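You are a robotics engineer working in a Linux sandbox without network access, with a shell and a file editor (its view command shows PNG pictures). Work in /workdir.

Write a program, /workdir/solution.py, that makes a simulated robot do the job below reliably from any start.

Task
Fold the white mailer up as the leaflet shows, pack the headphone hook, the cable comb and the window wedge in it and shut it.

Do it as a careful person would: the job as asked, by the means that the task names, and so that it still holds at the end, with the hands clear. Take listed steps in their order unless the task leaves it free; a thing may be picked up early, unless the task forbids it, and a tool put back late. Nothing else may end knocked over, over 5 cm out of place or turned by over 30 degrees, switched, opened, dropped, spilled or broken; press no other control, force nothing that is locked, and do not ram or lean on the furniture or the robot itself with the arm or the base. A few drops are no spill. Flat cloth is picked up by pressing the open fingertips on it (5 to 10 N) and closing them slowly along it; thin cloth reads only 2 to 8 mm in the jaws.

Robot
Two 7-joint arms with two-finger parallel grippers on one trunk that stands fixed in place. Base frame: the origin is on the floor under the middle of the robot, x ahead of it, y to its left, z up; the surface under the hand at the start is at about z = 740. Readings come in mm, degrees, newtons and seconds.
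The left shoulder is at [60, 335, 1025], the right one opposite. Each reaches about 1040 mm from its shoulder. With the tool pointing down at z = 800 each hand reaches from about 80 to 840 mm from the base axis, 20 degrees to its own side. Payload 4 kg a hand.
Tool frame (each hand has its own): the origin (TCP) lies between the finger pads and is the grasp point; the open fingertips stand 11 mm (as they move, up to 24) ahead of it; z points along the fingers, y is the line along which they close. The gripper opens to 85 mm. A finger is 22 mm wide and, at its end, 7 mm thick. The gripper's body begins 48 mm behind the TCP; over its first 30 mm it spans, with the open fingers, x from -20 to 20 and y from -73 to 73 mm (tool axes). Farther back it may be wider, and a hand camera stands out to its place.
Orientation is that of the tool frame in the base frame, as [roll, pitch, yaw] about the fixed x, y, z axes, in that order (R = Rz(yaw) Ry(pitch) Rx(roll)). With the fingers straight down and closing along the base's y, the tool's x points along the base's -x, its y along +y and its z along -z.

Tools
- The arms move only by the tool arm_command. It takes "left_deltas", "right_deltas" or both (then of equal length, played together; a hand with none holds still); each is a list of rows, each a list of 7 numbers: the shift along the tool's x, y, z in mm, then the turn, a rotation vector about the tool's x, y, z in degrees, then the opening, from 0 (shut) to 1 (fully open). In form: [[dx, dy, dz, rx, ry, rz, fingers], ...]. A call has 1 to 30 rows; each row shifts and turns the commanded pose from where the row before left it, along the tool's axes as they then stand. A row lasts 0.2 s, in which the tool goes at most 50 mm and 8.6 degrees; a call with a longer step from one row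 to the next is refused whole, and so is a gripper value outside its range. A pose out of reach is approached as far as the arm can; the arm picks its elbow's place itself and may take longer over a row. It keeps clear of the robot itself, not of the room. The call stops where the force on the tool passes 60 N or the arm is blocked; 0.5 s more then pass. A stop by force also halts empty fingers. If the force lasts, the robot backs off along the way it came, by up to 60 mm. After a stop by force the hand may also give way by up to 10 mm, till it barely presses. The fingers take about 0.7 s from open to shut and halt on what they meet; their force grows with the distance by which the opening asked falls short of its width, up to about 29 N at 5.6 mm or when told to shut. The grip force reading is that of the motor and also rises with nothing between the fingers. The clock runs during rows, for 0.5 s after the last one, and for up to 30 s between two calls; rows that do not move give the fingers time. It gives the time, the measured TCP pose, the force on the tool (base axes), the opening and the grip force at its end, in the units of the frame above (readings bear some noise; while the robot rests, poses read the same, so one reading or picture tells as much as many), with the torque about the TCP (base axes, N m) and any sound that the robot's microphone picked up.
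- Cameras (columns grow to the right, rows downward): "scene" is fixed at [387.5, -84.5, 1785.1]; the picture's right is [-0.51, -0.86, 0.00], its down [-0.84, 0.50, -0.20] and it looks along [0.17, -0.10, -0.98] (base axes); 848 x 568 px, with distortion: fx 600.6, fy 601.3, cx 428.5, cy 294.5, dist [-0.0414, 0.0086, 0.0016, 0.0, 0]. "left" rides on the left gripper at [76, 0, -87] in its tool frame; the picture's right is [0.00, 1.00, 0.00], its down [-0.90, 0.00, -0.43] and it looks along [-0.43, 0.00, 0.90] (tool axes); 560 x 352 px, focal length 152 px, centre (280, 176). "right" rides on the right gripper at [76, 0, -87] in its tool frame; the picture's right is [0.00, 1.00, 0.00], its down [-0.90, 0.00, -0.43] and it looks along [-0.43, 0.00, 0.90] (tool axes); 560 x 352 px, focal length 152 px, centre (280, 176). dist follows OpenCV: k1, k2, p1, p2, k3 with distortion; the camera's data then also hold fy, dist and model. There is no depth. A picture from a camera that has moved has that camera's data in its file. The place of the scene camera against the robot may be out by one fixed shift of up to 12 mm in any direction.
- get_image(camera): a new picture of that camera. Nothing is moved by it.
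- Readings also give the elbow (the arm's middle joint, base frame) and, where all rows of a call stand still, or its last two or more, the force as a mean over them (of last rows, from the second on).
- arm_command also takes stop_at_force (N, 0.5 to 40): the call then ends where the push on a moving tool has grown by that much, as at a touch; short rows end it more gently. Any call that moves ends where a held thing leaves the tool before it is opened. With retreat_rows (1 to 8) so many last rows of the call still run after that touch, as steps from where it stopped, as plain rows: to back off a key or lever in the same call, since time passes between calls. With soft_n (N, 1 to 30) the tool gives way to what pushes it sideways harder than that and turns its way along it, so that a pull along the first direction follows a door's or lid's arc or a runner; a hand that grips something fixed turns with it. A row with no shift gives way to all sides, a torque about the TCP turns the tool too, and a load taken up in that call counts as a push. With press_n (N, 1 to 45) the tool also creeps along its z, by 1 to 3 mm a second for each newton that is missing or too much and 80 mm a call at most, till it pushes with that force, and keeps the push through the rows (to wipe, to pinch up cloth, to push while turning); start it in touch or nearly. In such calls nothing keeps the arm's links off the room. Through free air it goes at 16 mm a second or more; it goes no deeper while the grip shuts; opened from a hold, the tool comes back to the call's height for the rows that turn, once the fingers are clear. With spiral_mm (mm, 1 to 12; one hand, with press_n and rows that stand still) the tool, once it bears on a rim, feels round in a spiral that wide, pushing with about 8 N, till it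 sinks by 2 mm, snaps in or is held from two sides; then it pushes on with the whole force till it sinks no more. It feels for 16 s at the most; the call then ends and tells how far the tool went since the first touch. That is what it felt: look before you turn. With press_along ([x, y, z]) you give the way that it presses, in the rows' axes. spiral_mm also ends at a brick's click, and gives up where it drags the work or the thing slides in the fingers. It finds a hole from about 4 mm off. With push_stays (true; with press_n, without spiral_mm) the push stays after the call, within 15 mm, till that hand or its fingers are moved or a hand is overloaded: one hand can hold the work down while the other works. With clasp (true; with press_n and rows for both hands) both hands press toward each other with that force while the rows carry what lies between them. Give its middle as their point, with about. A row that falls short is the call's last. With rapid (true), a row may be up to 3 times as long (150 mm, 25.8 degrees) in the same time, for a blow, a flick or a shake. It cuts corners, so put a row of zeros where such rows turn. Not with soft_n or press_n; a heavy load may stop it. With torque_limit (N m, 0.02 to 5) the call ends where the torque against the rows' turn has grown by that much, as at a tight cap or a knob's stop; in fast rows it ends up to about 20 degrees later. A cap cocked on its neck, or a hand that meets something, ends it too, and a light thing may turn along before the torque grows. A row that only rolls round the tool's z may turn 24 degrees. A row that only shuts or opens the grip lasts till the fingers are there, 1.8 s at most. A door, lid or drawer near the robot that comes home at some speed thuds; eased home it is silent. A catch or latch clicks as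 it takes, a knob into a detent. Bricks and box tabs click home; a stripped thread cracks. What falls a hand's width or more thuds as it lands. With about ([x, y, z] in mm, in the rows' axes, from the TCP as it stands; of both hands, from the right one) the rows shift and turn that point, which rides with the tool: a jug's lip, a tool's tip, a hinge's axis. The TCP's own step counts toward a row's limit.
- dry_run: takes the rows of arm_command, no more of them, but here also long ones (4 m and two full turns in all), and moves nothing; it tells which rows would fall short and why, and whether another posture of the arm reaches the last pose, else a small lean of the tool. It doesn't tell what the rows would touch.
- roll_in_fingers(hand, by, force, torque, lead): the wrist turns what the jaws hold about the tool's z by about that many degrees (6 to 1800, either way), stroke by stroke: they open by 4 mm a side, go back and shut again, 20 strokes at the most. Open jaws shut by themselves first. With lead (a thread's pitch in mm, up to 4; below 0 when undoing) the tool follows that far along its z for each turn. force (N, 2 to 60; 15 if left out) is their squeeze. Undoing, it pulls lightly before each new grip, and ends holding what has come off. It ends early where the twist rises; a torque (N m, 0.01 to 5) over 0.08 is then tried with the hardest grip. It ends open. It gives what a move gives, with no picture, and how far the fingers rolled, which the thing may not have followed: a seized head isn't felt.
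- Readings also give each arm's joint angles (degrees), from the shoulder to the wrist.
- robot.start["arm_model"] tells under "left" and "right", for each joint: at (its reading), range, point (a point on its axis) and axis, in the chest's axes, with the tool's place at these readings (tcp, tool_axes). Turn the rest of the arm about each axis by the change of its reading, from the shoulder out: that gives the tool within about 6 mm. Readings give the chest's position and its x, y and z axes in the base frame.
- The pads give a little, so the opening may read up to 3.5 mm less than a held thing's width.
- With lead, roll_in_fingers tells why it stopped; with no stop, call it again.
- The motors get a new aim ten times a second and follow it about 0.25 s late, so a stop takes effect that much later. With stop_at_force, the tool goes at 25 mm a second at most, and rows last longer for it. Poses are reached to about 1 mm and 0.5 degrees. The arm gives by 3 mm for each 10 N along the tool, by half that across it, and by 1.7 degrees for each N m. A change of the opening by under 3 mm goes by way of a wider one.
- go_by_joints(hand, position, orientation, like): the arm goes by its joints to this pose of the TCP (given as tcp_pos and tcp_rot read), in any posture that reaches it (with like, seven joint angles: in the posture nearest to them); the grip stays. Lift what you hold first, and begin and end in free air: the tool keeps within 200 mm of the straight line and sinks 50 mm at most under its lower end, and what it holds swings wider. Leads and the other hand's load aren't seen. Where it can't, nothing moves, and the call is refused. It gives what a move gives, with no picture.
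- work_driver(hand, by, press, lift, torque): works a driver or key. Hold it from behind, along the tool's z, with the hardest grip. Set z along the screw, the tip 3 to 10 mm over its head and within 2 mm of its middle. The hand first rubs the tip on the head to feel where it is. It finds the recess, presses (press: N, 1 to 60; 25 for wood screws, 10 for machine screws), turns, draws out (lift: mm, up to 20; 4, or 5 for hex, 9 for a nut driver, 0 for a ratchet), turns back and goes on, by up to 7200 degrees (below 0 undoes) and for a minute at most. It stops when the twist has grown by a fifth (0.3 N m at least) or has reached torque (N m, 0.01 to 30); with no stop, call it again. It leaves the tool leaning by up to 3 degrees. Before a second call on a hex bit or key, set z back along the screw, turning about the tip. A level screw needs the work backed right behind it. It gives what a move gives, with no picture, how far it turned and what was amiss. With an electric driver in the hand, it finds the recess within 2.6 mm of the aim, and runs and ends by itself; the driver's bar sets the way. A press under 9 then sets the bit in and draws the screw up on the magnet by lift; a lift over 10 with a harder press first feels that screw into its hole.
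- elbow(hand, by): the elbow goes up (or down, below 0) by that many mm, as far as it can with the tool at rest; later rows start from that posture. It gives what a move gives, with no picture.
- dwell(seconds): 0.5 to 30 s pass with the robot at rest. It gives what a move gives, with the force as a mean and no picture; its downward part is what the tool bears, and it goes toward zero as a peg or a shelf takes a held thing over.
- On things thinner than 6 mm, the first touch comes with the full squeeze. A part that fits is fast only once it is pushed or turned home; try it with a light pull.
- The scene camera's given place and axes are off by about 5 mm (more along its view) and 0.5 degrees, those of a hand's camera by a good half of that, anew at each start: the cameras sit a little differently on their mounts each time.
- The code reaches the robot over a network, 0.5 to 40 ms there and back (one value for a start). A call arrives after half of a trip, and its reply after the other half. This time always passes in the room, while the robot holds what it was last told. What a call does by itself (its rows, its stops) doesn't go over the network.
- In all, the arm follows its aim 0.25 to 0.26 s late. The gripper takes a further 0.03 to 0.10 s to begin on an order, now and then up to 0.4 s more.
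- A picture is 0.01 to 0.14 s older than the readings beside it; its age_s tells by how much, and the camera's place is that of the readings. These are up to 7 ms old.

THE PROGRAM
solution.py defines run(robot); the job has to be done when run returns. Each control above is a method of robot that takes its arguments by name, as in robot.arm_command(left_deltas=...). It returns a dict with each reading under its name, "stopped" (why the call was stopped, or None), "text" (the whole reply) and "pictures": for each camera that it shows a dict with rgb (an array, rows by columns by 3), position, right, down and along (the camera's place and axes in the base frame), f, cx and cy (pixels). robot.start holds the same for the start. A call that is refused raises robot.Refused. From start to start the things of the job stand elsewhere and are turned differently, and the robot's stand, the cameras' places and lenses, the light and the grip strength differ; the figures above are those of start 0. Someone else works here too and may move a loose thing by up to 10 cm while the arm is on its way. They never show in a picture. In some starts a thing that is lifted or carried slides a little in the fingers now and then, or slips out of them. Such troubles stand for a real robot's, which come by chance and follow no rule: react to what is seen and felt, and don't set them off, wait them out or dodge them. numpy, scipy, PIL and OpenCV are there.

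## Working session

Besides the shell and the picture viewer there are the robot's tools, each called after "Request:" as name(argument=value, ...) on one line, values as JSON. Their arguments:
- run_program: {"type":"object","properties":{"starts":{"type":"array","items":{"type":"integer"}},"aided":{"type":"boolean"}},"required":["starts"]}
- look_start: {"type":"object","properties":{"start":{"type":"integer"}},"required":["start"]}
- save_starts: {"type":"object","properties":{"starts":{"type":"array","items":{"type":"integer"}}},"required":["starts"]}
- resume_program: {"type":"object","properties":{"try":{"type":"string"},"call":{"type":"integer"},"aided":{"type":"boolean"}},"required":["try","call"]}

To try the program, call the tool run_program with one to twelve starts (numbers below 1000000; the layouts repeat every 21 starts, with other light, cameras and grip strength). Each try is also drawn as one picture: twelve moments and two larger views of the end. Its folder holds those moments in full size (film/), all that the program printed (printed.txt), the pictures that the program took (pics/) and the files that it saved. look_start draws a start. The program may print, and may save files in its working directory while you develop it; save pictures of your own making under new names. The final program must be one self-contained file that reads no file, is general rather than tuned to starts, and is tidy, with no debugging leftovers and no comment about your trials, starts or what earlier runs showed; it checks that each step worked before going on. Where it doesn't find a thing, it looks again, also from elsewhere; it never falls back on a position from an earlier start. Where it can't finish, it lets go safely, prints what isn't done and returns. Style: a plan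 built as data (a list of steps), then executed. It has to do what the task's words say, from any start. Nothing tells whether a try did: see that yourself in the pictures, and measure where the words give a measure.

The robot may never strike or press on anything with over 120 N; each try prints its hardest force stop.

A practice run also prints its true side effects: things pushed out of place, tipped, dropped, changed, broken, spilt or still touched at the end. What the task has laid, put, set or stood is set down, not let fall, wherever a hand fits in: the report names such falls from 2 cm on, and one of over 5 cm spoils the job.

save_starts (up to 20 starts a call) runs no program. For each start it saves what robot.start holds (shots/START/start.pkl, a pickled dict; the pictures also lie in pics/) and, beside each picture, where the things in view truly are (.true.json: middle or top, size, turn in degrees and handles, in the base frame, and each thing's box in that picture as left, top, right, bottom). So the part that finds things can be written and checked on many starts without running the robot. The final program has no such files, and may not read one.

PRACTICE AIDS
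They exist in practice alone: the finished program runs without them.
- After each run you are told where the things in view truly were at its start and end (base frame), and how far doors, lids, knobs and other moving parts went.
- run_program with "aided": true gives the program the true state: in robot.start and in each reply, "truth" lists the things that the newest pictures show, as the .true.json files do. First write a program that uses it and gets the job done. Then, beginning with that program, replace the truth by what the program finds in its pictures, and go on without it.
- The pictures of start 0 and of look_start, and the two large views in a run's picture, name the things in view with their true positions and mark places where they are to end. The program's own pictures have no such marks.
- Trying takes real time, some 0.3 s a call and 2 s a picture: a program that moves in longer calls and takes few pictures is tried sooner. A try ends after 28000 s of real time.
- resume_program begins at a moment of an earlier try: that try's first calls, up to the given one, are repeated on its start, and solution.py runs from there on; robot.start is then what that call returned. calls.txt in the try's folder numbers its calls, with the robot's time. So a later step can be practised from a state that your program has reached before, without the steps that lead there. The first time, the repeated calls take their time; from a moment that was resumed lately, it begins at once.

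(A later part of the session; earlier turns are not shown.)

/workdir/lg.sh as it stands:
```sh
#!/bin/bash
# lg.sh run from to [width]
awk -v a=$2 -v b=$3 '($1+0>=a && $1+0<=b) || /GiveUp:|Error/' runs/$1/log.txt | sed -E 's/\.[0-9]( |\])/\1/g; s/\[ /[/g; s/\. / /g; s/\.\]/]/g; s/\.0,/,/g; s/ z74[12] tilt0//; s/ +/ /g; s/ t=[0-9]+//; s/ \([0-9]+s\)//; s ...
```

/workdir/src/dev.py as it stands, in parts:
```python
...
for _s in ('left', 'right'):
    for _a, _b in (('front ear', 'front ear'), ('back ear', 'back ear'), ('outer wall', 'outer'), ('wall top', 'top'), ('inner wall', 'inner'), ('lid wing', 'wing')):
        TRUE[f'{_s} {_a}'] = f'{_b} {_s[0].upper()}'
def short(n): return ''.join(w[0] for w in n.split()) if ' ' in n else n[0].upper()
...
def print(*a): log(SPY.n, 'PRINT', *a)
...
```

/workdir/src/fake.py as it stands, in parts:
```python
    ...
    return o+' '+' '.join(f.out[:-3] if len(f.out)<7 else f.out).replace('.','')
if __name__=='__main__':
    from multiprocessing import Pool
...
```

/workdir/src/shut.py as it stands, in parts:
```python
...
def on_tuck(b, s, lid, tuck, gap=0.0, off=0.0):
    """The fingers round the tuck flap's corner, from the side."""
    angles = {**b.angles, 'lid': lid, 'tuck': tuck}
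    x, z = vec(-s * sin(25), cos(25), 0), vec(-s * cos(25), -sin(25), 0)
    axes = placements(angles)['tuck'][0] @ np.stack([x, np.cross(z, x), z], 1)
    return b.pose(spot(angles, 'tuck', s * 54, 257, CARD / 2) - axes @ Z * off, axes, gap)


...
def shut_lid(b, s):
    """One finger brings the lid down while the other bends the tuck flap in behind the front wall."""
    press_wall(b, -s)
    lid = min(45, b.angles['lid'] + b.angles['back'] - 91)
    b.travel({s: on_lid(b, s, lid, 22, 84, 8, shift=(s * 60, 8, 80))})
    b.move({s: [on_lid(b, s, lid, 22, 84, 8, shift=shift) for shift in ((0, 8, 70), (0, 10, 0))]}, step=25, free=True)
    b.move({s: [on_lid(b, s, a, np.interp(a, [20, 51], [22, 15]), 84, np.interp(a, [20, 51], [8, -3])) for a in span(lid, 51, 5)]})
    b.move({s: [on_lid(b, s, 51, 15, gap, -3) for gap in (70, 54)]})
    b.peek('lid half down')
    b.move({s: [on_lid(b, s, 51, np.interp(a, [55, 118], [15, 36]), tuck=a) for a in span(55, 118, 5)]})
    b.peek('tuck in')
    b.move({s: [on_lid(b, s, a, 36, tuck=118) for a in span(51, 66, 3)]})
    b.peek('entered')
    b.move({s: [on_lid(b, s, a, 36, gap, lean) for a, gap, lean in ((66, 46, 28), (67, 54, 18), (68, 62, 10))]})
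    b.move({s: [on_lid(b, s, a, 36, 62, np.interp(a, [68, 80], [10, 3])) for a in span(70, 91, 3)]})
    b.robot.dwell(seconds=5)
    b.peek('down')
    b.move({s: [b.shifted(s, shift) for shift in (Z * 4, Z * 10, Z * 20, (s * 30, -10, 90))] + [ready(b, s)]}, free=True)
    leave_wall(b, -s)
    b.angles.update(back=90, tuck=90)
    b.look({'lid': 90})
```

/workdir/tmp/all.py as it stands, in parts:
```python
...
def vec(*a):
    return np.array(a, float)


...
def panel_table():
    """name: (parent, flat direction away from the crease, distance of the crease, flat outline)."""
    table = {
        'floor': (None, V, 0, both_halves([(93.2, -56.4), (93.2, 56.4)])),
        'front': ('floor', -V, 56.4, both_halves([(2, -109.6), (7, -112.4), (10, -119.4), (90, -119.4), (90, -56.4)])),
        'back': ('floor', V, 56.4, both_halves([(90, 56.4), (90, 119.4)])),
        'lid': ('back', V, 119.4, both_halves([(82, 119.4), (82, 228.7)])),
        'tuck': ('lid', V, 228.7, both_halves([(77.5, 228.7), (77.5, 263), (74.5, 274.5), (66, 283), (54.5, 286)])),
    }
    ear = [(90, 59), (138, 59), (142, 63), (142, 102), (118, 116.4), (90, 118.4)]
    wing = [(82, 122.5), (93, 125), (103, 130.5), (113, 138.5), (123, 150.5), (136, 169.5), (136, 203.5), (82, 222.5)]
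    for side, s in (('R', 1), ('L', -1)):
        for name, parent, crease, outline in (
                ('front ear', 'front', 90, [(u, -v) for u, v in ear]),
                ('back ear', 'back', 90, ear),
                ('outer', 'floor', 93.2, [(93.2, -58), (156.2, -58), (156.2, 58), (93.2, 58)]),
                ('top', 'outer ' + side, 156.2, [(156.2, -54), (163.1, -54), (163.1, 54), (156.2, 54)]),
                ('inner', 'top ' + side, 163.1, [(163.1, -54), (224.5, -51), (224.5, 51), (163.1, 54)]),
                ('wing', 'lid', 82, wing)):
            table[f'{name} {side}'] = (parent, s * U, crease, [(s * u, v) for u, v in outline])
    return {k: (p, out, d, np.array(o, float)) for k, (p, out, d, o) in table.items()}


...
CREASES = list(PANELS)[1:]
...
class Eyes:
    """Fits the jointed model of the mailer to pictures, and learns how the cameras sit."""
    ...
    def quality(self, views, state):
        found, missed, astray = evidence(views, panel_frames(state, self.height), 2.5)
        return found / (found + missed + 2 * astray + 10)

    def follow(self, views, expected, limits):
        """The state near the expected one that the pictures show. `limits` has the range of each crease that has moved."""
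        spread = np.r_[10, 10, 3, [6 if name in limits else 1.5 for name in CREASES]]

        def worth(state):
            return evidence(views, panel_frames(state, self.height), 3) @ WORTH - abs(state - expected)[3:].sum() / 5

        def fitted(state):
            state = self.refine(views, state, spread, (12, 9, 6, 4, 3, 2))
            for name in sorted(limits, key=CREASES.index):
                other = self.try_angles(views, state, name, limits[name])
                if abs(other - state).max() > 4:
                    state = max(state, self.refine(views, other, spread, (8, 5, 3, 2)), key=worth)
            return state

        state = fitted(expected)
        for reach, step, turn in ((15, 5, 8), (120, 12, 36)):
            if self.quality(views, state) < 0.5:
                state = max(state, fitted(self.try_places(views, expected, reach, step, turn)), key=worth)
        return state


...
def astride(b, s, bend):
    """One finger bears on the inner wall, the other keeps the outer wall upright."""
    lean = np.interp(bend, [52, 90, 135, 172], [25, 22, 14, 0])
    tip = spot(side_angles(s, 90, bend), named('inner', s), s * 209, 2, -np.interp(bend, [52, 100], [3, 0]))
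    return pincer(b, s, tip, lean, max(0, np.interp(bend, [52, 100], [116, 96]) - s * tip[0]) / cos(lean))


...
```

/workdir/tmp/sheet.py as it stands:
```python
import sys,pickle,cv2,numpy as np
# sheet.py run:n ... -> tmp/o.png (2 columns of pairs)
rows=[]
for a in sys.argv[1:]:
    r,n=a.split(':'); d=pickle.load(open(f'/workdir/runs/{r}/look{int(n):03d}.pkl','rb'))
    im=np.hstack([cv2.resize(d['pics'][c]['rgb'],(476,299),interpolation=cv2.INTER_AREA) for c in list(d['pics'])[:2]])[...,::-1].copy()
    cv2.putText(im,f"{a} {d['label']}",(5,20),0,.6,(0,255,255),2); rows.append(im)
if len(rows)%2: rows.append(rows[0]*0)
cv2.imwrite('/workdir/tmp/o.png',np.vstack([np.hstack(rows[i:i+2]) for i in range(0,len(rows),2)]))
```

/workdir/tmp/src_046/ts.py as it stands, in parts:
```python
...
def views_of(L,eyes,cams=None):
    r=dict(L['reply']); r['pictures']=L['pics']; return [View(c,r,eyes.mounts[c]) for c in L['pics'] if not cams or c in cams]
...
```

```bash
cd /workdir; python3 - <<'E'
import pickle
st=pickle.load(open('shots/9/start.pkl','rb')); print(st['arm_model']['right']['range'])
E
./lg.sh 047_start10 104 175 230
```

```text
[[-175.0, 175.0], [-126.0, 126.0], [-175.0, 175.0], [2.0, 145.0], [-175.0, 175.0], [-117.0, 117.0], [-175.0, 175.0]]
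104 lift_front |+ [-30 33 12] e[-2 -6 -7] F[-0 -0 0 ] g0
107 LOOK lift_front F=22 | [494 -158 -74] q0.88 err[-0 -0 0]
108 fold_front |+ [-28 40 14] e[0 0 0] F[-0 0 1 ] g0 |- [-27 -135 5] e[0 0 -1] F[-0 -0 -0] g0
109 fold_front |+ [-28 40 3 ] e[-0 0 -11] F[2 -7 25] g0
110 fold_front |- [-26 -32 30] e[1 -2 4] F[-0 -2 5] g0
111 fold_front |+ [-28 42 3 ] e[-1 -2 8] F[2 -4 24 ] g0 |- [-26 -31 30] e[1 -1 4] F[-1 -1 4] g0
112 fold_front |- [-28 -89 43] e[-0 0 1 ] F[0 0 -0] g0
113 fold_front |+ [29 30 89] e[-1 -5 -4] F[0 0 0] g0 |- [-148 -99 123] e[-0 0 0] F[-1 0 -0] g0
116 LOOK fold_front F=78 | [495 -158 -74] q0.66 err[-0 -0 0]
116 STEP fold the back wall up
117 grip_front |+ [42 -65 99] e[0 -0 -0] F[-0 -0 0] g45 |- [-215 -75 169] e[-0 -0 -0] F[-0 -0 -0] g0
118 grip_front |+ [41 -66 26] e[-0 -0 0] F[0 0 0] g45
119 grip_front |+ [40 -56 26] e[-1 0 0] F[-0 0 0 ] g3
120 slide |+ [-119 -46 27] e[-1 0 1] F[0 1 0] g3 |- [-370 1 169] e[0 -1 -0] F[0 -0 0] g0
123 LOOK slide | [475 -14 -90 ] q0.65 err[-0 -0 0 ] z742 tilt1
124 lift_back |- [-200 128 110 ] e[-0 -1 -0 ] F[-0 0 0] g0
125 lift_back |+ [55 -56 61] e[-0 0 0] F[-0 0 0] g3 |- [-173 159 70] e[1 -0 0] F[-0 0 0] g0
127 PEEK tilted F=85 | err[-0 9 0 ] z782 tilt12
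128 lift_back |- [-65 165 16] e[0 -0 -0] F[-0 0 0 ] g0
129 lift_back |+ [49 -56 48] e[-0 0 0] F[0 -0 -0] g6
130 release_fron |+ [50 -56 127] e[-0 -0 1 ] F[-0 -0 0] g36
131 lift_back |+ [28 -0 40] e[-1 -0 0] F[-0 -0 -0] g0
132 lift_back |+ [29 1 12] e[-0 0 2] F[0 2 4] g0
133 lift_back |+ [30 1 6] e[-0 1 -4 ] F[3 -0 22] g0
136 LOOK lift_back F=70 B=14 wL=24 | [484 -29 -98] q0.86 err[-0 0 -0]
137 lift_back |- [-74 99 99] e[-8 5 -3] F[-9 5 -8] g0
139 PEEK back up F=70 B=83 L=-26 wL=32 | err[-4 4 7] z751 tilt5
140 lift_back |- [-64 162 29 ] e[1 -0 0] F[0 -0 0] g0
141 lift_back |+ [44 -16 96] e[-0 -0 -1] F[0 0 0] g0
144 LOOK lift_back F=88/70 B=35 L=-9 wL=14 | [488 -35 -109] q0.75 err[-0 -0 -0]
145 fold_back |+ [160 -2 18] e[0 1 -1] F[0 0 0] g85
146 fold_back |+ [160 -2 10] e[0 0 -9] F[5 -0 31 ] g86
147 fold_back |- [-69 11 41] e[-3 4 6] F[-3 5 7] g0
148 fold_back |+ [158 -4 10 ] e[-4 -1 13] F[3 -0 30] g86 |- [-68 10 39] e[-2 2 3] F[-3 3 5] g0
150 PEEK back over B=143 beL=-14 wL=-88 beR=-14 | err[5 -4 -2]
151 fold_back |- [-65 113 94] e[0 0 0] F[-0 0 -0] g0
152 fold_back |+ [160 -3 22] e[-52 75 -163 ] F[-0 0 0] g85 |- [-153 129 128] e[47 212 -51] F[0 -0 -0] g0 left hand out of reach, approached as far as the arm can: row 3 (row 3: joint 4 at its end (1 is at the shoulder); short by 1
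152 PRINT fold the back wall up: a pose is out of reach
153 draw_out |+ [151 -4 10] e[0 -0 16] F[1 -0 4] g0 stopped in row 3 (
154 draw_out |+ [204 -3 56 ] e[0 0 -1] F[-0 0 0] g28
155 draw_out |+ [204 -3 130] e[-0 -0 0] F[-0 0 0] g28
156 draw_out |- [-157 129 130] e[54 -9 -36] F[0 0 -0] g28 left hand out of reach, approached as far as the arm can: row 3 (row 3: joint 4 at its end (1 is at the shoulder); short by 21 mm and 0 degrees)
156 PRINT clearing the hands: a pose is out of reach
157 stand_back |+ [214 -75 169] e[-0 -0 -0] F[0 -0 0] g0 |- [-215 -75 170] e[-0 -0 0] F[0 -0 -0] g0
160 LOOK carry_out F=86? B=78? L=-7? wL=14/-49 | [491 -30 -103] q0.59 err[0 -0 0]
161 fold_back |+ [179 -8 110 ] e[-0 1 -0] F[0 0 -0] g85 |- [-176 145 109] e[0 -0 -0] F[-0 -0 0] g0
162 fold_back |- [-67 144 64] e[-1 -1 -1 ] F[-0 1 0] g0
163 fold_back |+ [159 -3 19] e[-0 0 -0] F[0 -0 0] g85
164 fold_back |+ [159 -3 10] e[-0 0 -9] F[5 -1 30 ] g86
165 fold_back |- [-65 11 43] e[0 3 8] F[-2 4 13] g0
166 fold_back |+ [159 -3 10] e[-2 -1 13] F[4 -1 29] g86 |- [-65 9 39] e[0 1 4 ] F[-2 1 7] g0
168 PEEK back over beL=-28 wL=-48 beR=-28 | err[9 7 3]
169 fold_back |- [-65 113 93] e[0 0 -0] F[0 0 0] g0
170 fold_back |+ [213 -75 169] e[-1 -0 -0] F[-0 -0 0] g0 |- [-214 -74 169] e[0 0 -0] F[-0 -0 0] g0
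173 LOOK fold_back F=86? B=88? beR=-13 beL=-12? wL=-40 | [482 -38 -106] q0.69 err[0 -0 0]
173 STEP slide the mailer between the hands
174 grip_front |+ [43 -57 99] e[1 1 -0] F[1 -0 0] g45 |- [-214 -74 169] e[0 0 -0] F[-0 1 0] g0
175 grip_front |+ [41 -59 26] e[-0 -0 0] F[0 -0 0] g45
```

```bash
cd /workdir; ./lg.sh 047_start17 90 232 210
```

```text
91 LOOK lift_front F=18 | [575 -17 -106] q0.88 err[0 -0 0]
92 fold_front |+ [26 -135 7] e[-1 1 0] F[0 -1 -0] g0 |- [29 40 13] e[1 0 -0] F[-0 0 -0] g0
93 fold_front |- [30 42 2] e[1 1 -11] F[-3 -8 23] g0
94 fold_front |+ [25 -31 30] e[-2 -1 4] F[0 -3 3] g0
95 fold_front |+ [25 -31 30] e[-2 -0 4] F[-0 -2 4] g0 |- [30 44 2] e[1 -2 7] F[-2 -5 24] g0
96 fold_front |+ [28 -90 43] e[0 -0 0] F[-0 1 -0] g0
97 fold_front |+ [144 -99 122] e[-3 0 0] F[0 -0 0 ] g0 |- [-29 29 83] e[-0 -7 -11] F[-0 0 0] g0
100 LOOK fold_front F=78 | [577 -17 -107] q0.66 err[-0 0 -0]
100 STEP fold the back wall up
101 grip_front |+ [213 -76 171] e[-1 -1 1] F[0 1 -0] g0 |- [-41 -65 100] e[0 0 0] F[-0 0 -0] g45
102 grip_front |- [-41 -66 24] e[0 -0 -1] F[1 -0 -0] g45
103 grip_front |- [-41 -56 25] e[0 -0 -0] F[0 -0 0 ] g3
104 slide |+ [232 -41 171] e[-1 -0 0] F[0 0 0] g0 |- [-15 -98 26] e[1 -0 0] F[-0 0 0] g3
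107 LOOK slide | [543 -14 -89] q0.54 err[-0 0 0]
108 lift_back |+ [197 129 111] e[-2 0 1] F[-0 0 0] g0
109 lift_back |+ [174 159 70] e[-0 -0 0] F[0 -0 0] g0 |- [-54 -56 60] e[0 -1 -1 ] F[-1 0 0] g3
111 PEEK tilted F=88 tL=8 iL=7 | err[-0 -7 0] z789 tilt18
112 lift_back |+ [65 164 17] e[-0 -0 0] F[0 -0 0 ] g0
113 lift_back |- [-48 -55 48 ] e[0 -0 -0 ] F[-1 -0 0] g3
114 release_fron |- [-48 -54 128] e[1 0 1] F[0 0 0] g36
115 lift_back |- [-30 -1 38] e[-0 -1 -1] F[0 -0 0] g0
116 lift_back |- [-29 1 13] e[0 1 3] F[-0 1 7 ] g0
117 lift_back |- [-29 2 5] e[0 2 -4] F[-2 -3 21] g0
120 LOOK lift_back F=67 B=17 L=3 wR=32 | [552 -2 -87] q0.79 err[-0 0 -0]
121 lift_back |+ [74 98 98] e[8 4 -4] F[8 6 -10 ] g0
123 PEEK back up F=67 B=82 L=-22 tL=4 wR=31 | err[-6 -3 -6] z753 tilt5
124 lift_back |+ [66 162 31] e[0 0 2] F[0 0 -0] g0
125 lift_back |- [-48 -19 95] e[0 -4 -2] F[-0 -0 -0] g0
128 LOOK lift_back F=66 B=33 L=-5 wR=18 | [557 3 -75] q0.79 err[-0 -0 0]
129 fold_back |- [-159 -4 18] e[0 0 -1] F[0 -0 0] g85
130 fold_back |- [-159 -3 10] e[0 0 -9] F[-1 -3 30] g85
131 fold_back |+ [78 154 50] e[18 142 8] F[7 0 1] g0 right hand out of reach, approached as far as the arm can: row 2 (row 2: joint 4 at its end (1 is at the shoulder); short by 6 mm and 2 degrees)
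131 PRINT fold the back wall up: a pose is out of reach
132 draw_out |+ [91 151 59] e[-48 -1 -25] F[0 0 0] g28 right hand out of reach, approached as far as the arm can: row 4 (row 4: joint 4 at its end (1 is at the shoulder); short by 22 mm and 0 degrees)
132 PRINT clearing the hands: a pose is out of reach
133 draw_out |- [-212 -3 42] e[-1 0 -13] F[-0 0 0] g85
134 draw_out |- [-214 -2 129] e[-1 0 -0] F[1 -0 -0] g85
135 stand_back |+ [216 -74 170] e[1 0 0] F[0 -0 0] g0 |- [-213 -77 170] e[1 -2 0] F[-1 -0 -0] g0
138 LOOK carry_out F=66 L=-3? wR=16 | [472 0 -101] q0.36 err[-6 1 0] z769 tilt28
139 grip_front |+ [211 -76 170] e[-3 -1 0] F[-0 -0 -0] g0 |- [-39 -74 102 ] e[2 0 1] F[0 0 -0] g45
140 grip_front |- [-42 -73 26] e[-0 1 0] F[-0 -0 -0] g45
141 grip_front |- [-41 -55 25] e[0 1 -0] F[-0 -0 -0] g0
142 slide |+ [225 -37 170] e[-0 1 0] F[0 0 0] g0 |- [-27 -70 27 ] e[0 0 1] F[-0 -1 -0] g0
145 LOOK slide F=91/78 B=3/30 wR=16? | [502 -7 -106] q0.32 err[-0 0 -0]
146 lift_back |+ [200 130 108] e[0 0 -1] F[-0 0 -1] g0
147 lift_back |+ [177 159 70] e[2 -0 0] F[0 -0 0] g0 |- [-38 -106 72] e[0 -1 0] F[0 0 0] g0
149 PEEK tilted F=78 L=-5 wR=16 | err[-0 0 -0]
150 lift_back |+ [67 165 16] e[1 0 -0] F[-0 0 1] g0
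151 lift_back |- [-28 -104 51] e[0 0 -0] F[-0 1 0] g0
152 release_fron |- [-32 -101 131] e[-1 0 0] F[0 -0 0] g36
153 lift_back |- [-30 0 39] e[-0 0 -0] F[-0 -1 -0] g0
154 lift_back |- [-29 0 9] e[0 0 -0] F[-0 -0 0] g0
155 lift_back |- [-29 1 6] e[0 1 -3] F[-3 -7 21] g0
158 LOOK lift_back F=73 B=30 L=-5 wR=14 | [505 -4 -103] q0.79 err[-0 0 -0]
159 lift_back |+ [67 94 104] e[1 0 0] F[2 0 -0] g0
161 PEEK back up F=72 B=80 wR=40 | err[-2 0 -1]
162 lift_back |+ [68 163 26] e[2 0 -2 ] F[1 0 -0] g0
163 lift_back |- [-57 -10 93] e[-0 -3 -5] F[0 0 0] g0
166 LOOK lift_back F=72 B=37 L=-5 wR=20 | [507 -4 -102 ] q0.75 err[-0 0 -0 ]
167 fold_back |- [-160 -3 22] e[-0 0 2] F[0 1 -0] g85
168 fold_back |- [-160 -3 10] e[-0 0 -11] F[-4 -7 31] g85
169 fold_back |+ [67 11 45] e[1 3 10] F[2 3 22] g0
170 fold_back |+ [67 8 39] e[1 0 3] F[-1 2 9 ] g0 |- [-160 -3 10] e[3 -4 14] F[-2 -5 29] g85
172 PEEK back over B=148 beL=-29 beR=-29 wR=22 | err[0 -0 -0 ]
173 fold_back |+ [67 114 92] e[1 0 -2] F[0 1 -0] g0
174 fold_back |+ [216 -74 168] e[1 1 -1] F[-0 0 -0] g0 |- [-212 -78 167] e[2 -3 -2] F[0 -0 0] g0
177 LOOK fold_back F=93? B=88? L=-6? beR=-13 wR=21 beL=-13? | [506 -3 -102] q0.68 err[-0 0 -0]
177 STEP slide the mailer between the hands
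178 grip_front |+ [43 -54 99] e[1 0 -0] F[0 -0 -0] g45 |- [-214 -76 170] e[0 -1 0] F[-0 -0 -0] g0
179 grip_front |+ [42 -55 64 ] e[0 -0 38 ] F[-0 -0 1] g45 stopped in row 9 (
179 PRINT slide the mailer between the hands: something is in the way of the fingers
180 draw_out |+ [77 -55 131] e[0 0 -0] F[-0 -0 -0] g73
181 draw_out |+ [77 -55 132] e[0 0 0] F[0 -0 0] g73
182 stand_back |+ [213 -75 169] e[-1 -0 -0] F[0 0 -0] g0 |- [-215 -75 169] e[0 -0 -0] F[0 -0 0 ] g0
185 LOOK carry_out B=87? L=-6? wR=21 | [507 -3 -102] q0.67 err[-0 0 -0]
186 grip_front |+ [41 -54 100 ] e[-0 0 0 ] F[-0 -0 1 ] g45 |- [-214 -75 169] e[0 -0 -0] F[-0 0 1 ] g0
187 grip_front |+ [40 -54 63] e[-1 -0 37] F[0 -0 -0] g45 stopped in row 10 
187 PRINT slide the mailer between the hands: something is in the way of the fingers
188 draw_out |+ [76 -53 130] e[1 0 -0] F[0 1 -0] g73
189 draw_out |+ [75 -53 132] e[-0 0 0] F[-0 -0 -0] g73
190 stand_back |+ [216 -75 170] e[1 -0 0] F[1 -0 -1 ] g0 |- [-214 -74 170] e[0 0 0] F[-0 0 -0] g0
193 LOOK carry_out B=86? L=-7? wR=21 | [516 -4 -101] q0.64 err[0 0 0]
194 grip_front |+ [42 -54 101] e[0 0 1] F[-0 -0 0] g45 |- [-215 -75 170] e[-0 -0 0] F[0 0 -0] g0
195 grip_front |+ [41 -54 27] e[-0 0 1 ] F[2 0 0] g45
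196 grip_front |+ [40 -56 26] e[-1 -0 0] F[-0 -0 0] g0
197 slide |+ [44 -12 25] e[-0 0 -0] F[-0 0 -0] g0 |- [-202 -85 169] e[0 -1 -0] F[-0 -0 0] g0
200 LOOK slide F=91/63 B=83 L=-6 wR=22 | [518 -4 -101] q0.55 err[3 0 0]
201 release_fron |+ [77 -10 98] e[-0 -0 1] F[1 0 0] g37
202 stand_back |+ [215 -74 171 ] e[0 0 1 ] F[0 -0 -1] g0 |- [-214 -76 170] e[0 -1 0] F[-0 0 -0] g0
205 LOOK make_room F=62? B=82? L=-7? wR=21 | [514 -4 -102] q0.78 err[-0 1 -0]
205 STEP fold the right ears in
206 spread_walls |+ [214 -74 170] e[-0 0 0] F[-0 0 -0] g0 |- [-46 -26 114] e[-1 -1 -0] F[-0 0 0] g80
207 spread_walls |- [-44 5 14] e[0 1 -1] F[1 0 -0] g80
208 spread_walls |- [-45 5 6] e[-0 1 -10] F[-3 -3 16] g82
211 LOOK spread_walls F=62 B=70 L=-6 wR=21? | [518 -3 -104] q0.75 err[0 0 -0]
212 fold_ears |+ [126 104 17] e[-0 -0 -1] F[0 -0 0] g0
213 fold_ears |+ [56 43 28 ] e[-0 0 0] F[1 -0 0] g0
214 fold_ears |+ [56 43 27] e[-0 0 0 ] F[0 -0 0] g0 |- [-43 0 6 ] e[0 -2 5] F[-3 -3 16] g82
215 fold_ears |+ [105 30 33] e[0 1 1] F[-0 1 0 ] g0
216 fold_ears |+ [150 30 68] e[0 1 1 ] F[-0 0 0] g0
217 fold_ears |+ [178 -33 70] e[50 66 54] F[-0 -0 0] g0 right hand out of reach, approached as far as the arm can: row 3 (row 3: joint 4 at its end (1 is at the shoulder); short by 32 mm and 7 degrees)
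217 PRINT fold the right ears in: a pose is out of reach
218 draw_out |+ [195 -39 89] e[-29 14 -29] F[0 -0 0] g28 right hand out of reach, approached as far as the arm can: row 4 (row 4: joint 4, 7 at its end (1 is at the shoulder); short by 24 mm and 1 degrees)
218 PRINT clearing the hands: a pose is out of reach
219 draw_out |- [-70 -1 64] e[-0 -1 -7] F[-0 -0 -0] g85
220 draw_out |- [-71 -1 129] e[-0 0 -0] F[0 -0 0 ] g85
221 stand_back |+ [215 -75 169] e[0 -0 -0] F[-0 -0 0] g0 |- [-214 -74 169] e[0 0 -0] F[-0 -0 1] g0
224 LOOK carry_out F=62? B=69? L=-7? beR=88 wR=21 | [518 -3 -104] q0.77 err[-0 0 -0]
225 spread_walls |+ [215 -74 169] e[0 0 -0] F[0 -0 1 ] g0 |- [-44 -26 114 ] e[0 -1 -1] F[0 -0 1] g80
226 spread_walls |- [-44 3 14] e[0 -0 -1] F[1 0 0] g80
227 spread_walls |- [-44 3 6] e[0 -0 -10 ] F[-1 -2 16] g82
230 LOOK spread_walls F=62 B=67 L=-6 wR=21? | [519 -3 -104] q0.75 err[0 0 -0]
231 fold_ears |+ [210 -82 122] e[75 17 111] F[0 0 -0] g0 right hand out of reach, approached as far as the arm can: row 4 (row 4: joint 4 at its end (1 is at the shoulder); short by 18 mm and 7 degrees)
231 PRINT fold the right ears in: a pose is out of reach
232 draw_out |+ [236 -104 184] e[-0 0 0] F[0 0 -0] g28
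```

```bash
cd /workdir; cat src/ts.py tmp/fit.py; grep -h "LOOK" runs/047_start*/log.txt | grep -E " F=[0-9]+/" | cut -c1-150
```

```text
import os; os.environ['OMP_NUM_THREADS']='1'; os.environ['OPENBLAS_NUM_THREADS']='1'
import pickle,json,glob,time,sys
exec(open('/workdir/src/geo.py').read()); exec(open('/workdir/src/see.py').read())
np.set_printoptions(precision=1,suppress=True,linewidth=200); cv2.setNumThreads(1)
def views_of(L,eyes,cams=None):
    r=dict(L['reply']); r['pictures']=L['pics']; return [View(c,r,eyes.mounts[c]) for c in L['pics'] if not cams or c in cams]
def draw(views,state,eyes,k=1):
    fr=panel_frames(state,eyes.height); ims=[]
    for v in views:
        im=v.rgb.copy(); im[~v.free]=im[~v.free]//2+np.uint8([0,0,90]); im=cv2.resize(im,None,fx=k,fy=k,interpolation=cv2.INTER_CUBIC)
        _,_,at,fc,sc=rim_in_sight(v,fr); fit,_=match_edges(v,at,fc,1+2.5*sc)
        for a,f in zip(at,fit): cv2.circle(im,np.rint((a+.5)*k-.5).astype(int),1,(0,255,0) if f>.3 else (255,0,0),-1)
        if v.name=='scene':
            c=np.rint(v.project(vec(*state[:2],800))*k).astype(int); x0=np.clip(c[0]-140*k,0,568*k); y0=np.clip(c[1]-100*k,0,392*k); im=cv2.resize(im[y0:y0+176*k,x0:x0+280*k],(560*k,352*k))
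        ims.append(im)
    return np.hstack(ims)[...,::-1]
exec(open('/workdir/src/ts.py').read())
rows=[]
for a in sys.argv[1:]:
    r,n=a.split(':'); L=pickle.load(open(f'/workdir/runs/{r}/look{int(n):03d}.pkl','rb')); e=Eyes(740.)
    e.mounts,s=L['fit'] if 'fit' in L and not os.path.exists(f'/workdir/runs/{r}/fit{int(n):03d}.pkl') else pickle.load(open(f'/workdir/runs/{r}/fit{int(n):03d}.pkl','rb'))
    vs=views_of(L,e)
    if 'T' in os.environ:
        m=L['truth']['white mailer']; s=e.refine(vs,np.r_[m['centre'][:2],m['yaw'],[L['angles'].get(k,0) for k in CREASES]],np.r_[.5,.5,.5,np.full(16,1.)],(3,2))
    im=draw(vs,s,e).copy(); cv2.putText(im,f"{a} {L['label']} {e.quality(vs,s):.2f}",(5,20),0,.6,(0,255,255),2); rows.append(im)
w=max(r.shape[1] for r in rows)
cv2.imwrite('/workdir/tmp/o.png',np.vstack([np.pad(r,((0,0),(0,w-r.shape[1]),(0,0))) for r in rows]))
144 LOOK lift_back F=88/70 B=35 L=-9 wL=14 | [ 488.7  -35.5 -109.2] q0.75 err[-0.3 -0.5 -0.2] z742 tilt0 (313s)
118 LOOK fold_front F=85/80 | [426.7  -6.8 -81.1] q0.70 err[-0.3  0.2 -0.1] z742 tilt0 (226s)
145 LOOK slide F=91/78 B=3/30 wR=16? | [ 502.4   -7.5 -106.3] q0.32 err[-0.6  0.5 -0.3] z741 tilt0 (318s)
200 LOOK slide F=91/63 B=83 L=-6 wR=22 | [ 518.2   -4.7 -101.1] q0.55 err[3.2 0.3 0.9] z741 tilt0 (470s)
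129 LOOK lift_back F=90/69 B=35 L=-8 wL=18 | [ 543.5  -28.2 -104.6] q0.72 err[0.5 0.8 0.4] z742 tilt0 (285s)
231 LOOK lift_back F=82/71 B=14 wL=22 | [511.2 -12.  -98.5] q0.72 err[ 0.2 -0.  -0.5] z741 tilt0 (514s)
117 LOOK fold_front F=89/79 | [504.7  55.1 -89.9] q0.58 err[-0.3  0.1  0.1] z742 tilt0 (210s)
137 LOOK lift_back F=78/68 B=17 L=4 wR=34 | [502.1  22.9 -86.9] q0.65 err[ 0.1 -0.1  0.1] z741 tilt0 (267s)
240 LOOK carry_out F=88/80 B=71? L=-7? wR=16 oL=-3/1 tL=6/1 iL=6/1 | [552.1  -1.5 -91.2] q0.55 err[ 0.1  0.5 -0.2] z741 tilt0 (596s)
```

```bash
cd /workdir; python3 tmp/fit.py 047_start10:144 047_start17:193 047_start5:117 047_start5:496 2>&1 | tail -3; ./lg.sh 047_start5 470 530 200 | grep -E "LOOK|PEEK|PRINT"
```

```text
    r,n=a.split(':'); L=pickle.load(open(f'/workdir/runs/{r}/look{int(n):03d}.pkl','rb')); e=Eyes(740.)
                                    ~~~~^^^^^^^^^^^^^^^^^^^^^^^^^^^^^^^^^^^^^^^^^^^^^^^^
FileNotFoundError: [Errno 2] No such file or directory: '/workdir/runs/047_start5/look117.pkl'
474 LOOK press_wall B=88 L=-5 T=62 wR=95 | [566 -17 -92] q0.39 err[-0 0 -0]
480 PEEK lid half down F=89 B=91 L=49 T=60 oL=90 tL=93 iL=86 wL=92 oR=90 tR=90 wR=95 | err[2 -0 -1]
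483 PEEK tuck in F=89 L=50 T=118 tL=93 iL=86 wL=92 oR=90 tR=90 iR=91 wR=96 | err[2 -0 -1]
486 PEEK entered F=89 L=61 T=121 oL=90 tL=93 iL=86 wL=92 oR=90 tR=90 iR=90 wR=96 | err[2 -0 -1]
491 PEEK down F=89 L=75 T=101 oL=90 tL=93 iL=86 wL=92 oR=90 tR=95 iR=84 wR=113 | err[10 -2 -6]
496 LOOK shut_lid B=91 L=74 T=91/102 tR=90/95 iR=90/84 wR=95 | [552 -20 -86] q0.61 err[-0 1 0]
496 PRINT shut the lid: the lid panel stands at only 74 degrees
500 LOOK carry_out B=91 L=73 T=88/102 tR=91/95 iR=90/84 wR=95 | [553 -21 -86] q0.57 err[0 0 0]
507 LOOK press_wall B=91 L=75 T=88/102 tR=91/95 iR=90/85 wR=95 | [553 -21 -86] q0.51 err[0 0 0]
513 PEEK lid half down F=89 B=91 L=74 T=102 oL=90 tL=93 iL=86 oR=90 tR=95 iR=85 wR=95 | err[0 0 0]
516 PEEK tuck in F=89 B=91 L=74 T=101 oL=90 tL=93 iL=86 oR=90 tR=95 iR=84 wR=95 | err[0 0 0]
519 PEEK entered F=89 B=91 L=90 T=90 oL=90 tL=93 iL=86 oR=90 tR=95 iR=84 wR=95 | err[0 0 0]
524 PEEK down F=89 B=91 L=91 T=89 oL=90 tL=93 iL=86 oR=90 tR=95 iR=85 wR=95 | err[0 0 0]
529 LOOK shut_lid B=90 L=93 tR=91/95 iR=90/85 wR=95 | [553 -20 -86] q0.55 err[0 0 0]
```

```bash
cd /workdir; ./lg.sh 047_start5 466 526 200 | grep -vE "LOOK|PEEK"; echo; ./lg.sh 047_start9 496 530 200; python3 tmp/sheet.py 047_start5:486 047_start5:491 047_start5:496 047_start5:519
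```

```text
467 STEP shut the lid
468 press_wall |+ [135 -16 107] e[-0 -0 -2] F[0 0 0] g0 |- [-213 -74 170] e[1 0 0] F[-0 0 -0] g0
469 press_wall |+ [86 -4 70] e[0 0 -1] F[-0 0 -0] g0
470 press_wall |+ [85 -4 68 ] e[-0 0 -3] F[2 -3 21] g0
471 press_wall |+ [85 -4 68 ] e[-3 1 8] F[1 -1 20] g0
475 shut_lid |- [-88 33 223] e[0 -0 -1] F[0 0 0 ] g84
476 shut_lid |- [-26 35 146] e[1 -0 1] F[-1 0 2] g84
477 shut_lid |- [-28 -60 126] e[0 0 0] F[0 2 1] g85
478 shut_lid |- [-27 -44 124] e[0 0 -1] F[-0 2 1] g55
481 shut_lid |- [-27 -21 102] e[0 -1 0 ] F[0 -2 2] g42
484 shut_lid |- [-26 -26 83] e[1 1 2] F[1 2 3] g43
487 shut_lid |- [-28 -41 89 ] e[-0 1 1] F[-0 1 4] g64
488 shut_lid |- [-28 -42 70 ] e[-0 6 6] F[-0 6 10] g69
489 shut_lid |+ [85 -5 67] e[-2 -0 7] F[1 -2 22] g0 |- [-28 -42 69] e[-0 6 5] F[-1 7 10 ] g69
492 shut_lid |- [-215 -74 168 ] e[0 0 -1] F[-0 -0 -0] g0
493 leave_wall |+ [215 -77 166] e[0 -2 -3] F[0 0 -0] g0
496 PRINT shut the lid: the lid panel stands at only 74 degrees
497 stand_back |+ [214 -73 170] e[-0 1 0] F[-0 -0 0] g0 |- [-214 -75 171] e[0 -0 1] F[0 0 0] g0
501 press_wall |+ [134 -16 107 ] e[-0 -1 -2] F[-0 0 0] g0 |- [-214 -74 169] e[0 0 -0] F[-1 0 0] g0
502 press_wall |+ [87 -5 71] e[1 -0 -0 ] F[0 -0 -0] g0
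503 press_wall |+ [87 -5 67] e[0 0 -4] F[3 -5 21] g0
504 press_wall |+ [87 -5 67] e[-3 1 8] F[-0 0 20] g0
508 shut_lid |- [-89 -40 200] e[-1 -0 0] F[0 0 -0] g84
509 shut_lid |- [-27 -37 119] e[0 0 -0] F[0 0 0] g84
510 shut_lid |- [-28 -60 125] e[-0 -0 -0] F[0 0 -0] g84
511 shut_lid |- [-28 -46 126] e[-0 -1 0] F[1 -0 0] g54
514 shut_lid |- [-27 -20 102] e[0 -0 0] F[-0 1 1 ] g41
517 shut_lid |- [-28 -28 80] e[0 -0 -0] F[1 -0 0] g41
520 shut_lid |- [-27 -43 86] e[0 -0 -0] F[1 0 -0] g62
521 shut_lid |- [-28 -49 61] e[-0 -0 -0] F[-1 -0 1] g62
522 shut_lid |+ [88 -5 67] e[-3 1 9] F[-0 -0 22] g0 |- [-28 -49 61] e[-0 -0 -0] F[0 0 1] g62
525 shut_lid |- [-214 -74 169] e[0 0 -0] F[-0 -0 -0] g0
526 leave_wall |+ [213 -78 166] e[-1 -3 -3] F[0 0 -0] g0

496 leave_wall |+ [215 -76 167 ] e[-0 -1 -2] F[-0 0 -0] g0
499 LOOK fold_wing B=89? L=-3? T=61 wR=98 wL=98 | [559 -0 -89] q0.32 err[0 0 -0]
499 STEP shut the lid
500 press_wall |+ [133 -15 109] e[-1 -0 -0] F[1 0 0] g0 |- [-216 -76 169] e[-0 -1 -0 ] F[1 -0 0] g0
501 press_wall |+ [86 -5 72 ] e[-0 -0 -0 ] F[0 0 -0] g0
502 press_wall |+ [85 -3 68] e[-0 1 -4] F[5 -2 21] g0
503 press_wall |+ [86 -4 68 ] e[-2 0 8 ] F[-0 0 21] g0
506 LOOK press_wall B=89 T=61 wR=98 wL=98 | [560 -1 -89] q0.32 err[1 -0 -0]
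507 shut_lid |- [-88 29 227] e[-0 0 2 ] F[0 0 -0] g84
508 shut_lid |- [-29 28 146] e[-1 -2 0] F[-0 -0 2] g85
509 shut_lid |- [-29 -58 127] e[-1 1 1] F[-0 0 2] g85
510 shut_lid |- [-29 -45 126] e[-1 -0 1] F[1 -0 2] g55
512 PEEK lid half down F=90 B=91 L=48 T=60 tL=92 iL=87 wL=98 oR=90 tR=88 iR=91 wR=99 | err[3 -1 -1]
513 shut_lid |- [-29 -22 102] e[-1 -1 0 ] F[-2 -5 2] g42
515 PEEK tuck in F=90 L=52 T=116 tL=92 iL=87 wL=98 oR=90 tR=88 iR=91 wR=99 | err[2 -0 -0]
516 shut_lid |- [-28 -26 80] e[-0 0 -0] F[-1 -1 1] g42
518 PEEK entered F=90 L=67 T=115 oL=90 tL=92 iL=87 wL=98 oR=90 tR=88 iR=91 wR=99 | err[0 -0 -0]
519 shut_lid |- [-28 -41 88] e[-0 1 1] F[0 0 3] g63
520 shut_lid |- [-29 -47 62 ] e[-1 1 -0] F[-0 -0 3] g63
521 shut_lid |+ [86 -3 67] e[-2 1 9] F[-0 -0 21] g0 |- [-29 -47 61] e[-1 1 -0] F[-0 -0 4] g63
523 PEEK down F=87 L=90 T=90 tL=92 wL=98 oR=90 tR=91 iR=89 wR=126 | err[0 -0 -0]
524 shut_lid |- [-213 -75 167] e[1 -0 -2] F[0 -0 0] g0
525 leave_wall |+ [214 -75 166 ] e[-0 -1 -4 ] F[-0 0 0 ] g0
528 LOOK shut_lid B=91 L=83/89 wR=98/126 wL=98 | [558 -10 -90] q0.40 err[0 -0 -0]
528 DONE
```

View /workdir/tmp/o.png

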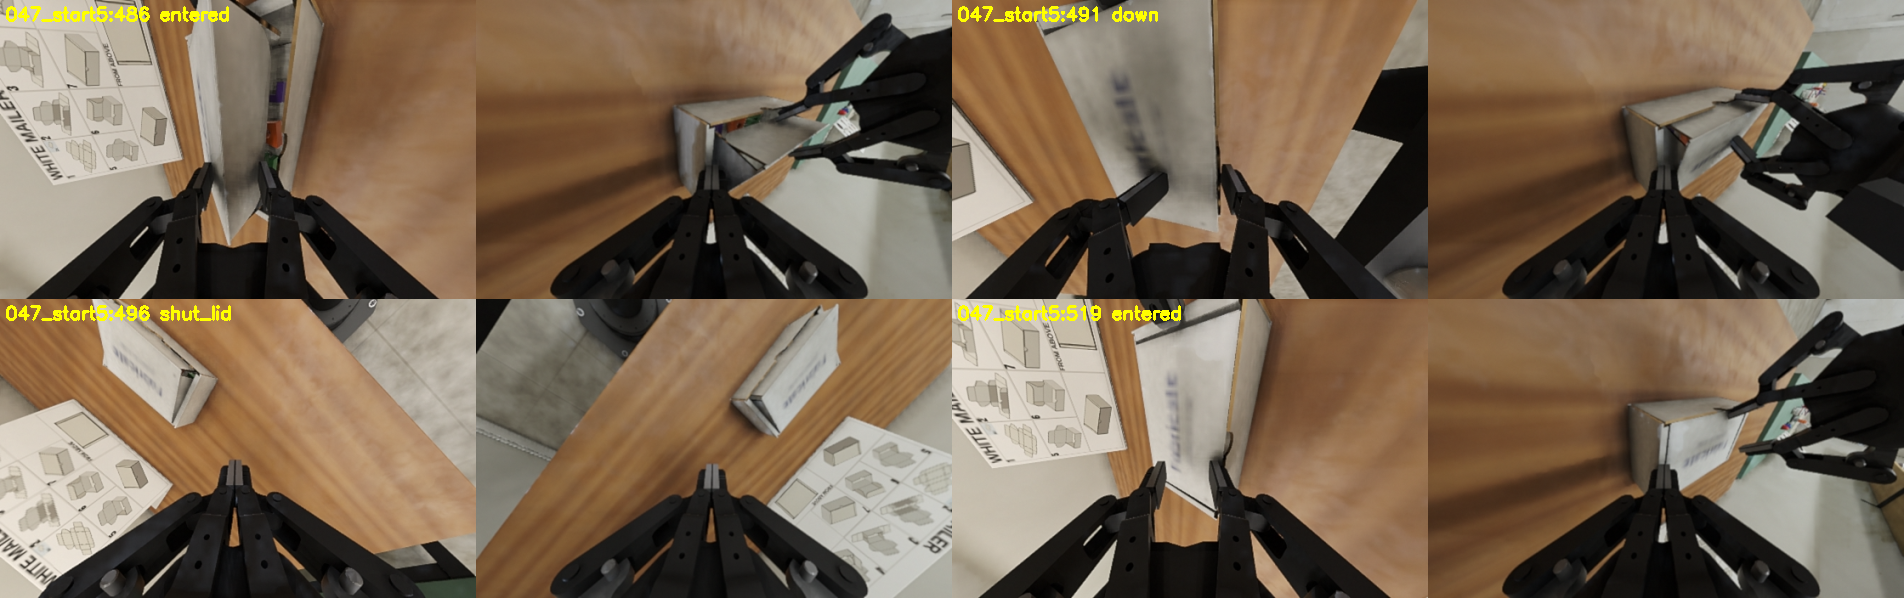

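```bash
cd /workdir; python3 tmp/fit.py 047_start10:144 047_start17:193 047_start9:117 2>&1 | tail -3
```

```text
(no output)
```

View /workdir/tmp/o.png

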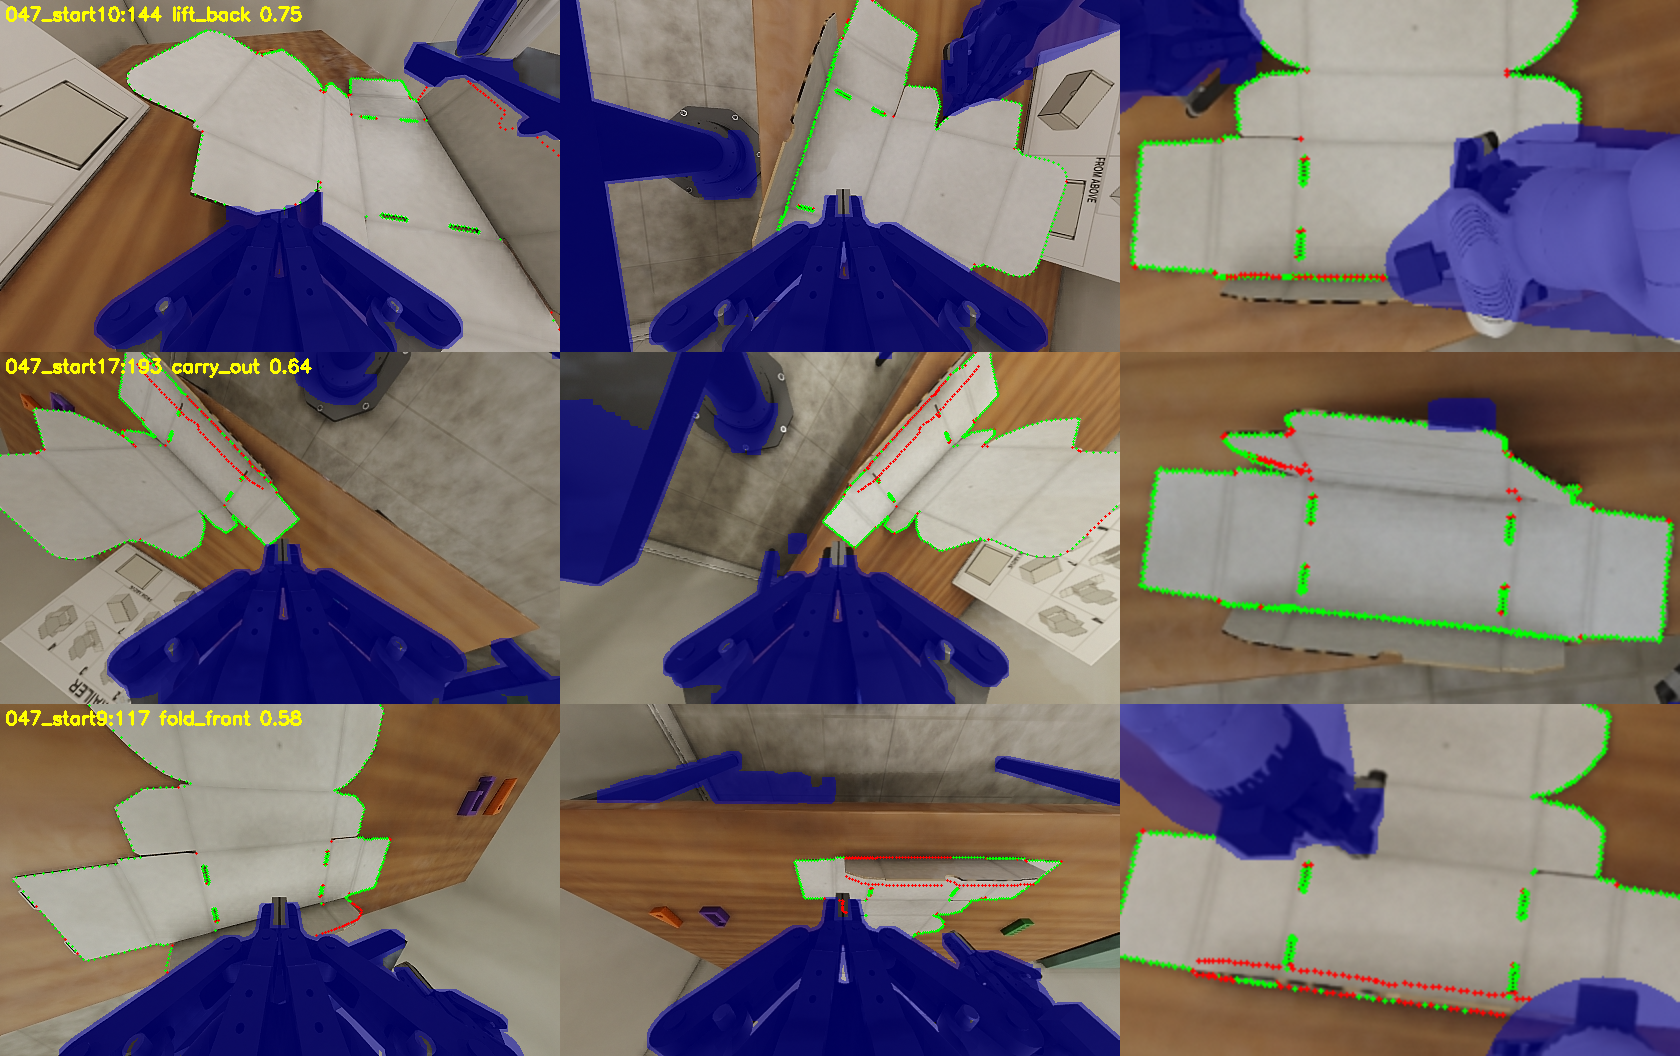

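```bash
cd /workdir; cat > src/t3.py <<'E'
exec(open('/workdir/src/ts.py').read())
TRUE = {'front wall': 'front', 'back wall': 'back', 'lid': 'lid', 'tuck flap': 'tuck'}
for _s in ('left', 'right'):
    for _a, _b in (('front ear', 'front ear'), ('back ear', 'back ear'), ('outer wall', 'outer'), ('wall top', 'top'), ('inner wall', 'inner'), ('lid wing', 'wing')):
        TRUE[f'{_s} {_a}'] = f'{_b} {_s[0].upper()}'
def one(f):
    L=pickle.load(open(f,'rb'))
    if 'expected' not in L or len(L['pics'])<3: return None
    e=Eyes(740.); e.mounts=L['fit'][0]; vs=views_of(L,e); s=e.follow(vs,L['expected'],L['limits'])
    t={v:L['truth']['white mailer '+k]['now'] for k,v in TRUE.items() if 'white mailer '+k in L['truth']}
    bad=[f'{n}={a:.0f}/{t[n]:.0f}' for n,a in zip(CREASES,s[3:]) if n in t and abs(t[n]-a)>5 and (n in L['limits'])]
    m=L['truth'].get('white mailer'); d=np.zeros(3)
    if m: d=s[:3]-vec(*m['centre'][:2],m['yaw']); d[2]=(d[2]+180)%360-180
    F=s[3+CREASES.index('front')]
    return f[14:-4].replace('/look',':'),L['label'],bad,d,e.quality(vs,s),F if 'front' not in t and F>5 and 'front' in L['limits'] else None
if __name__=='__main__':
    from multiprocessing import Pool
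    fs=sorted(f for p in sys.argv[1:] for f in glob.glob(f'/workdir/runs/{p}*/look*.pkl')); n=k=0; Q=[]
    for r in Pool(2).imap(one,fs,8):
        if r:
            n+=1; Q.append(r[4]); k+=len(r[2])
            if r[2] or abs(r[3]).max()>2.5: print(r[0],r[1],*r[2],r[3] if abs(r[3]).max()>2.5 else '',f'q{r[4]:.2f}')
            elif r[5] and 'F' in os.environ: print('   ',r[0],r[1],f'F={r[5]:.0f}?')
    print(n,'looks',k,'bad; q',np.percentile(Q,[2,10,50]).round(2)*100)
E
cd src; time F=1 python3 t3.py 047
```

```text
047_start10:144 lift_back front=88/70  q0.75
    047_start10:173 fold_back F=86?
    047_start10:185 make_room F=79?
    047_start10:208 fold_ears F=83?
    047_start10:231 fold_ears F=69?
    047_start10:256 lean_side F=80?
    047_start12:157 fold_back F=88?
    047_start12:169 make_room F=79?
    047_start12:192 fold_ears F=79?
    047_start12:215 fold_ears F=79?
    047_start12:240 lean_side F=80?
047_start12:269 leave_inner inner R=29/57  q0.53
047_start12:432 carry_out back=98/91 lid=7/34 [-22.1  37.8 -35.3] q0.02
047_start12:437 carry_out lid=11/42 tuck=-1/14 [-29.9  27.2 -34.4] q0.02
047_start12:442 carry_out lid=15/45 tuck=-4/6 [-37.1  20.5 -38.1] q0.02
047_start17:138 carry_out [-6.8  1.5  0.4] q0.36
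    047_start17:177 fold_back F=93?
047_start17:200 slide [3.2 0.3 0.9] q0.55
    047_start17:205 make_room F=62?
047_start5:129 lift_back front=90/69  q0.72
    047_start5:158 fold_back F=88?
    047_start5:170 make_room F=78?
    047_start5:193 fold_ears F=70?
    047_start5:216 fold_ears F=69?
    047_start5:241 lean_side F=79?
047_start5:270 leave_inner inner R=27/54  q0.50
047_start8:231 lift_back front=82/71  q0.72
    047_start8:268 fold_back F=69?
    047_start8:280 make_room F=78?
    047_start8:303 fold_ears F=66?
    047_start8:326 fold_ears F=69?
    047_start8:351 lean_side F=79?
047_start8:380 leave_inner inner R=27/53  q0.55
047_start8:537 carry_out back=97/88 lid=1/15 tuck=46/71 [-10.7  12.9 -14.2] q0.05
047_start8:542 carry_out tuck=35/70 [ -9.9  11.9 -14.9] q0.05
047_start8:547 carry_out tuck=7/72 [ 4.3 17.  -0.2] q0.11
047_start9:117 fold_front front=89/79  q0.58
047_start9:137 lift_back front=78/68  q0.65
    047_start9:156 fold_back F=66?
    047_start9:191 fold_ears F=75?
047_start9:258 raise_side outer L=96/90  q0.46
047_start9:528 shut_lid lid=83/89  q0.40
221 looks 21 bad; q [ 8. 38. 60.]
real	1m1.444s
user	2m0.318s
sys	0m0.568s
```

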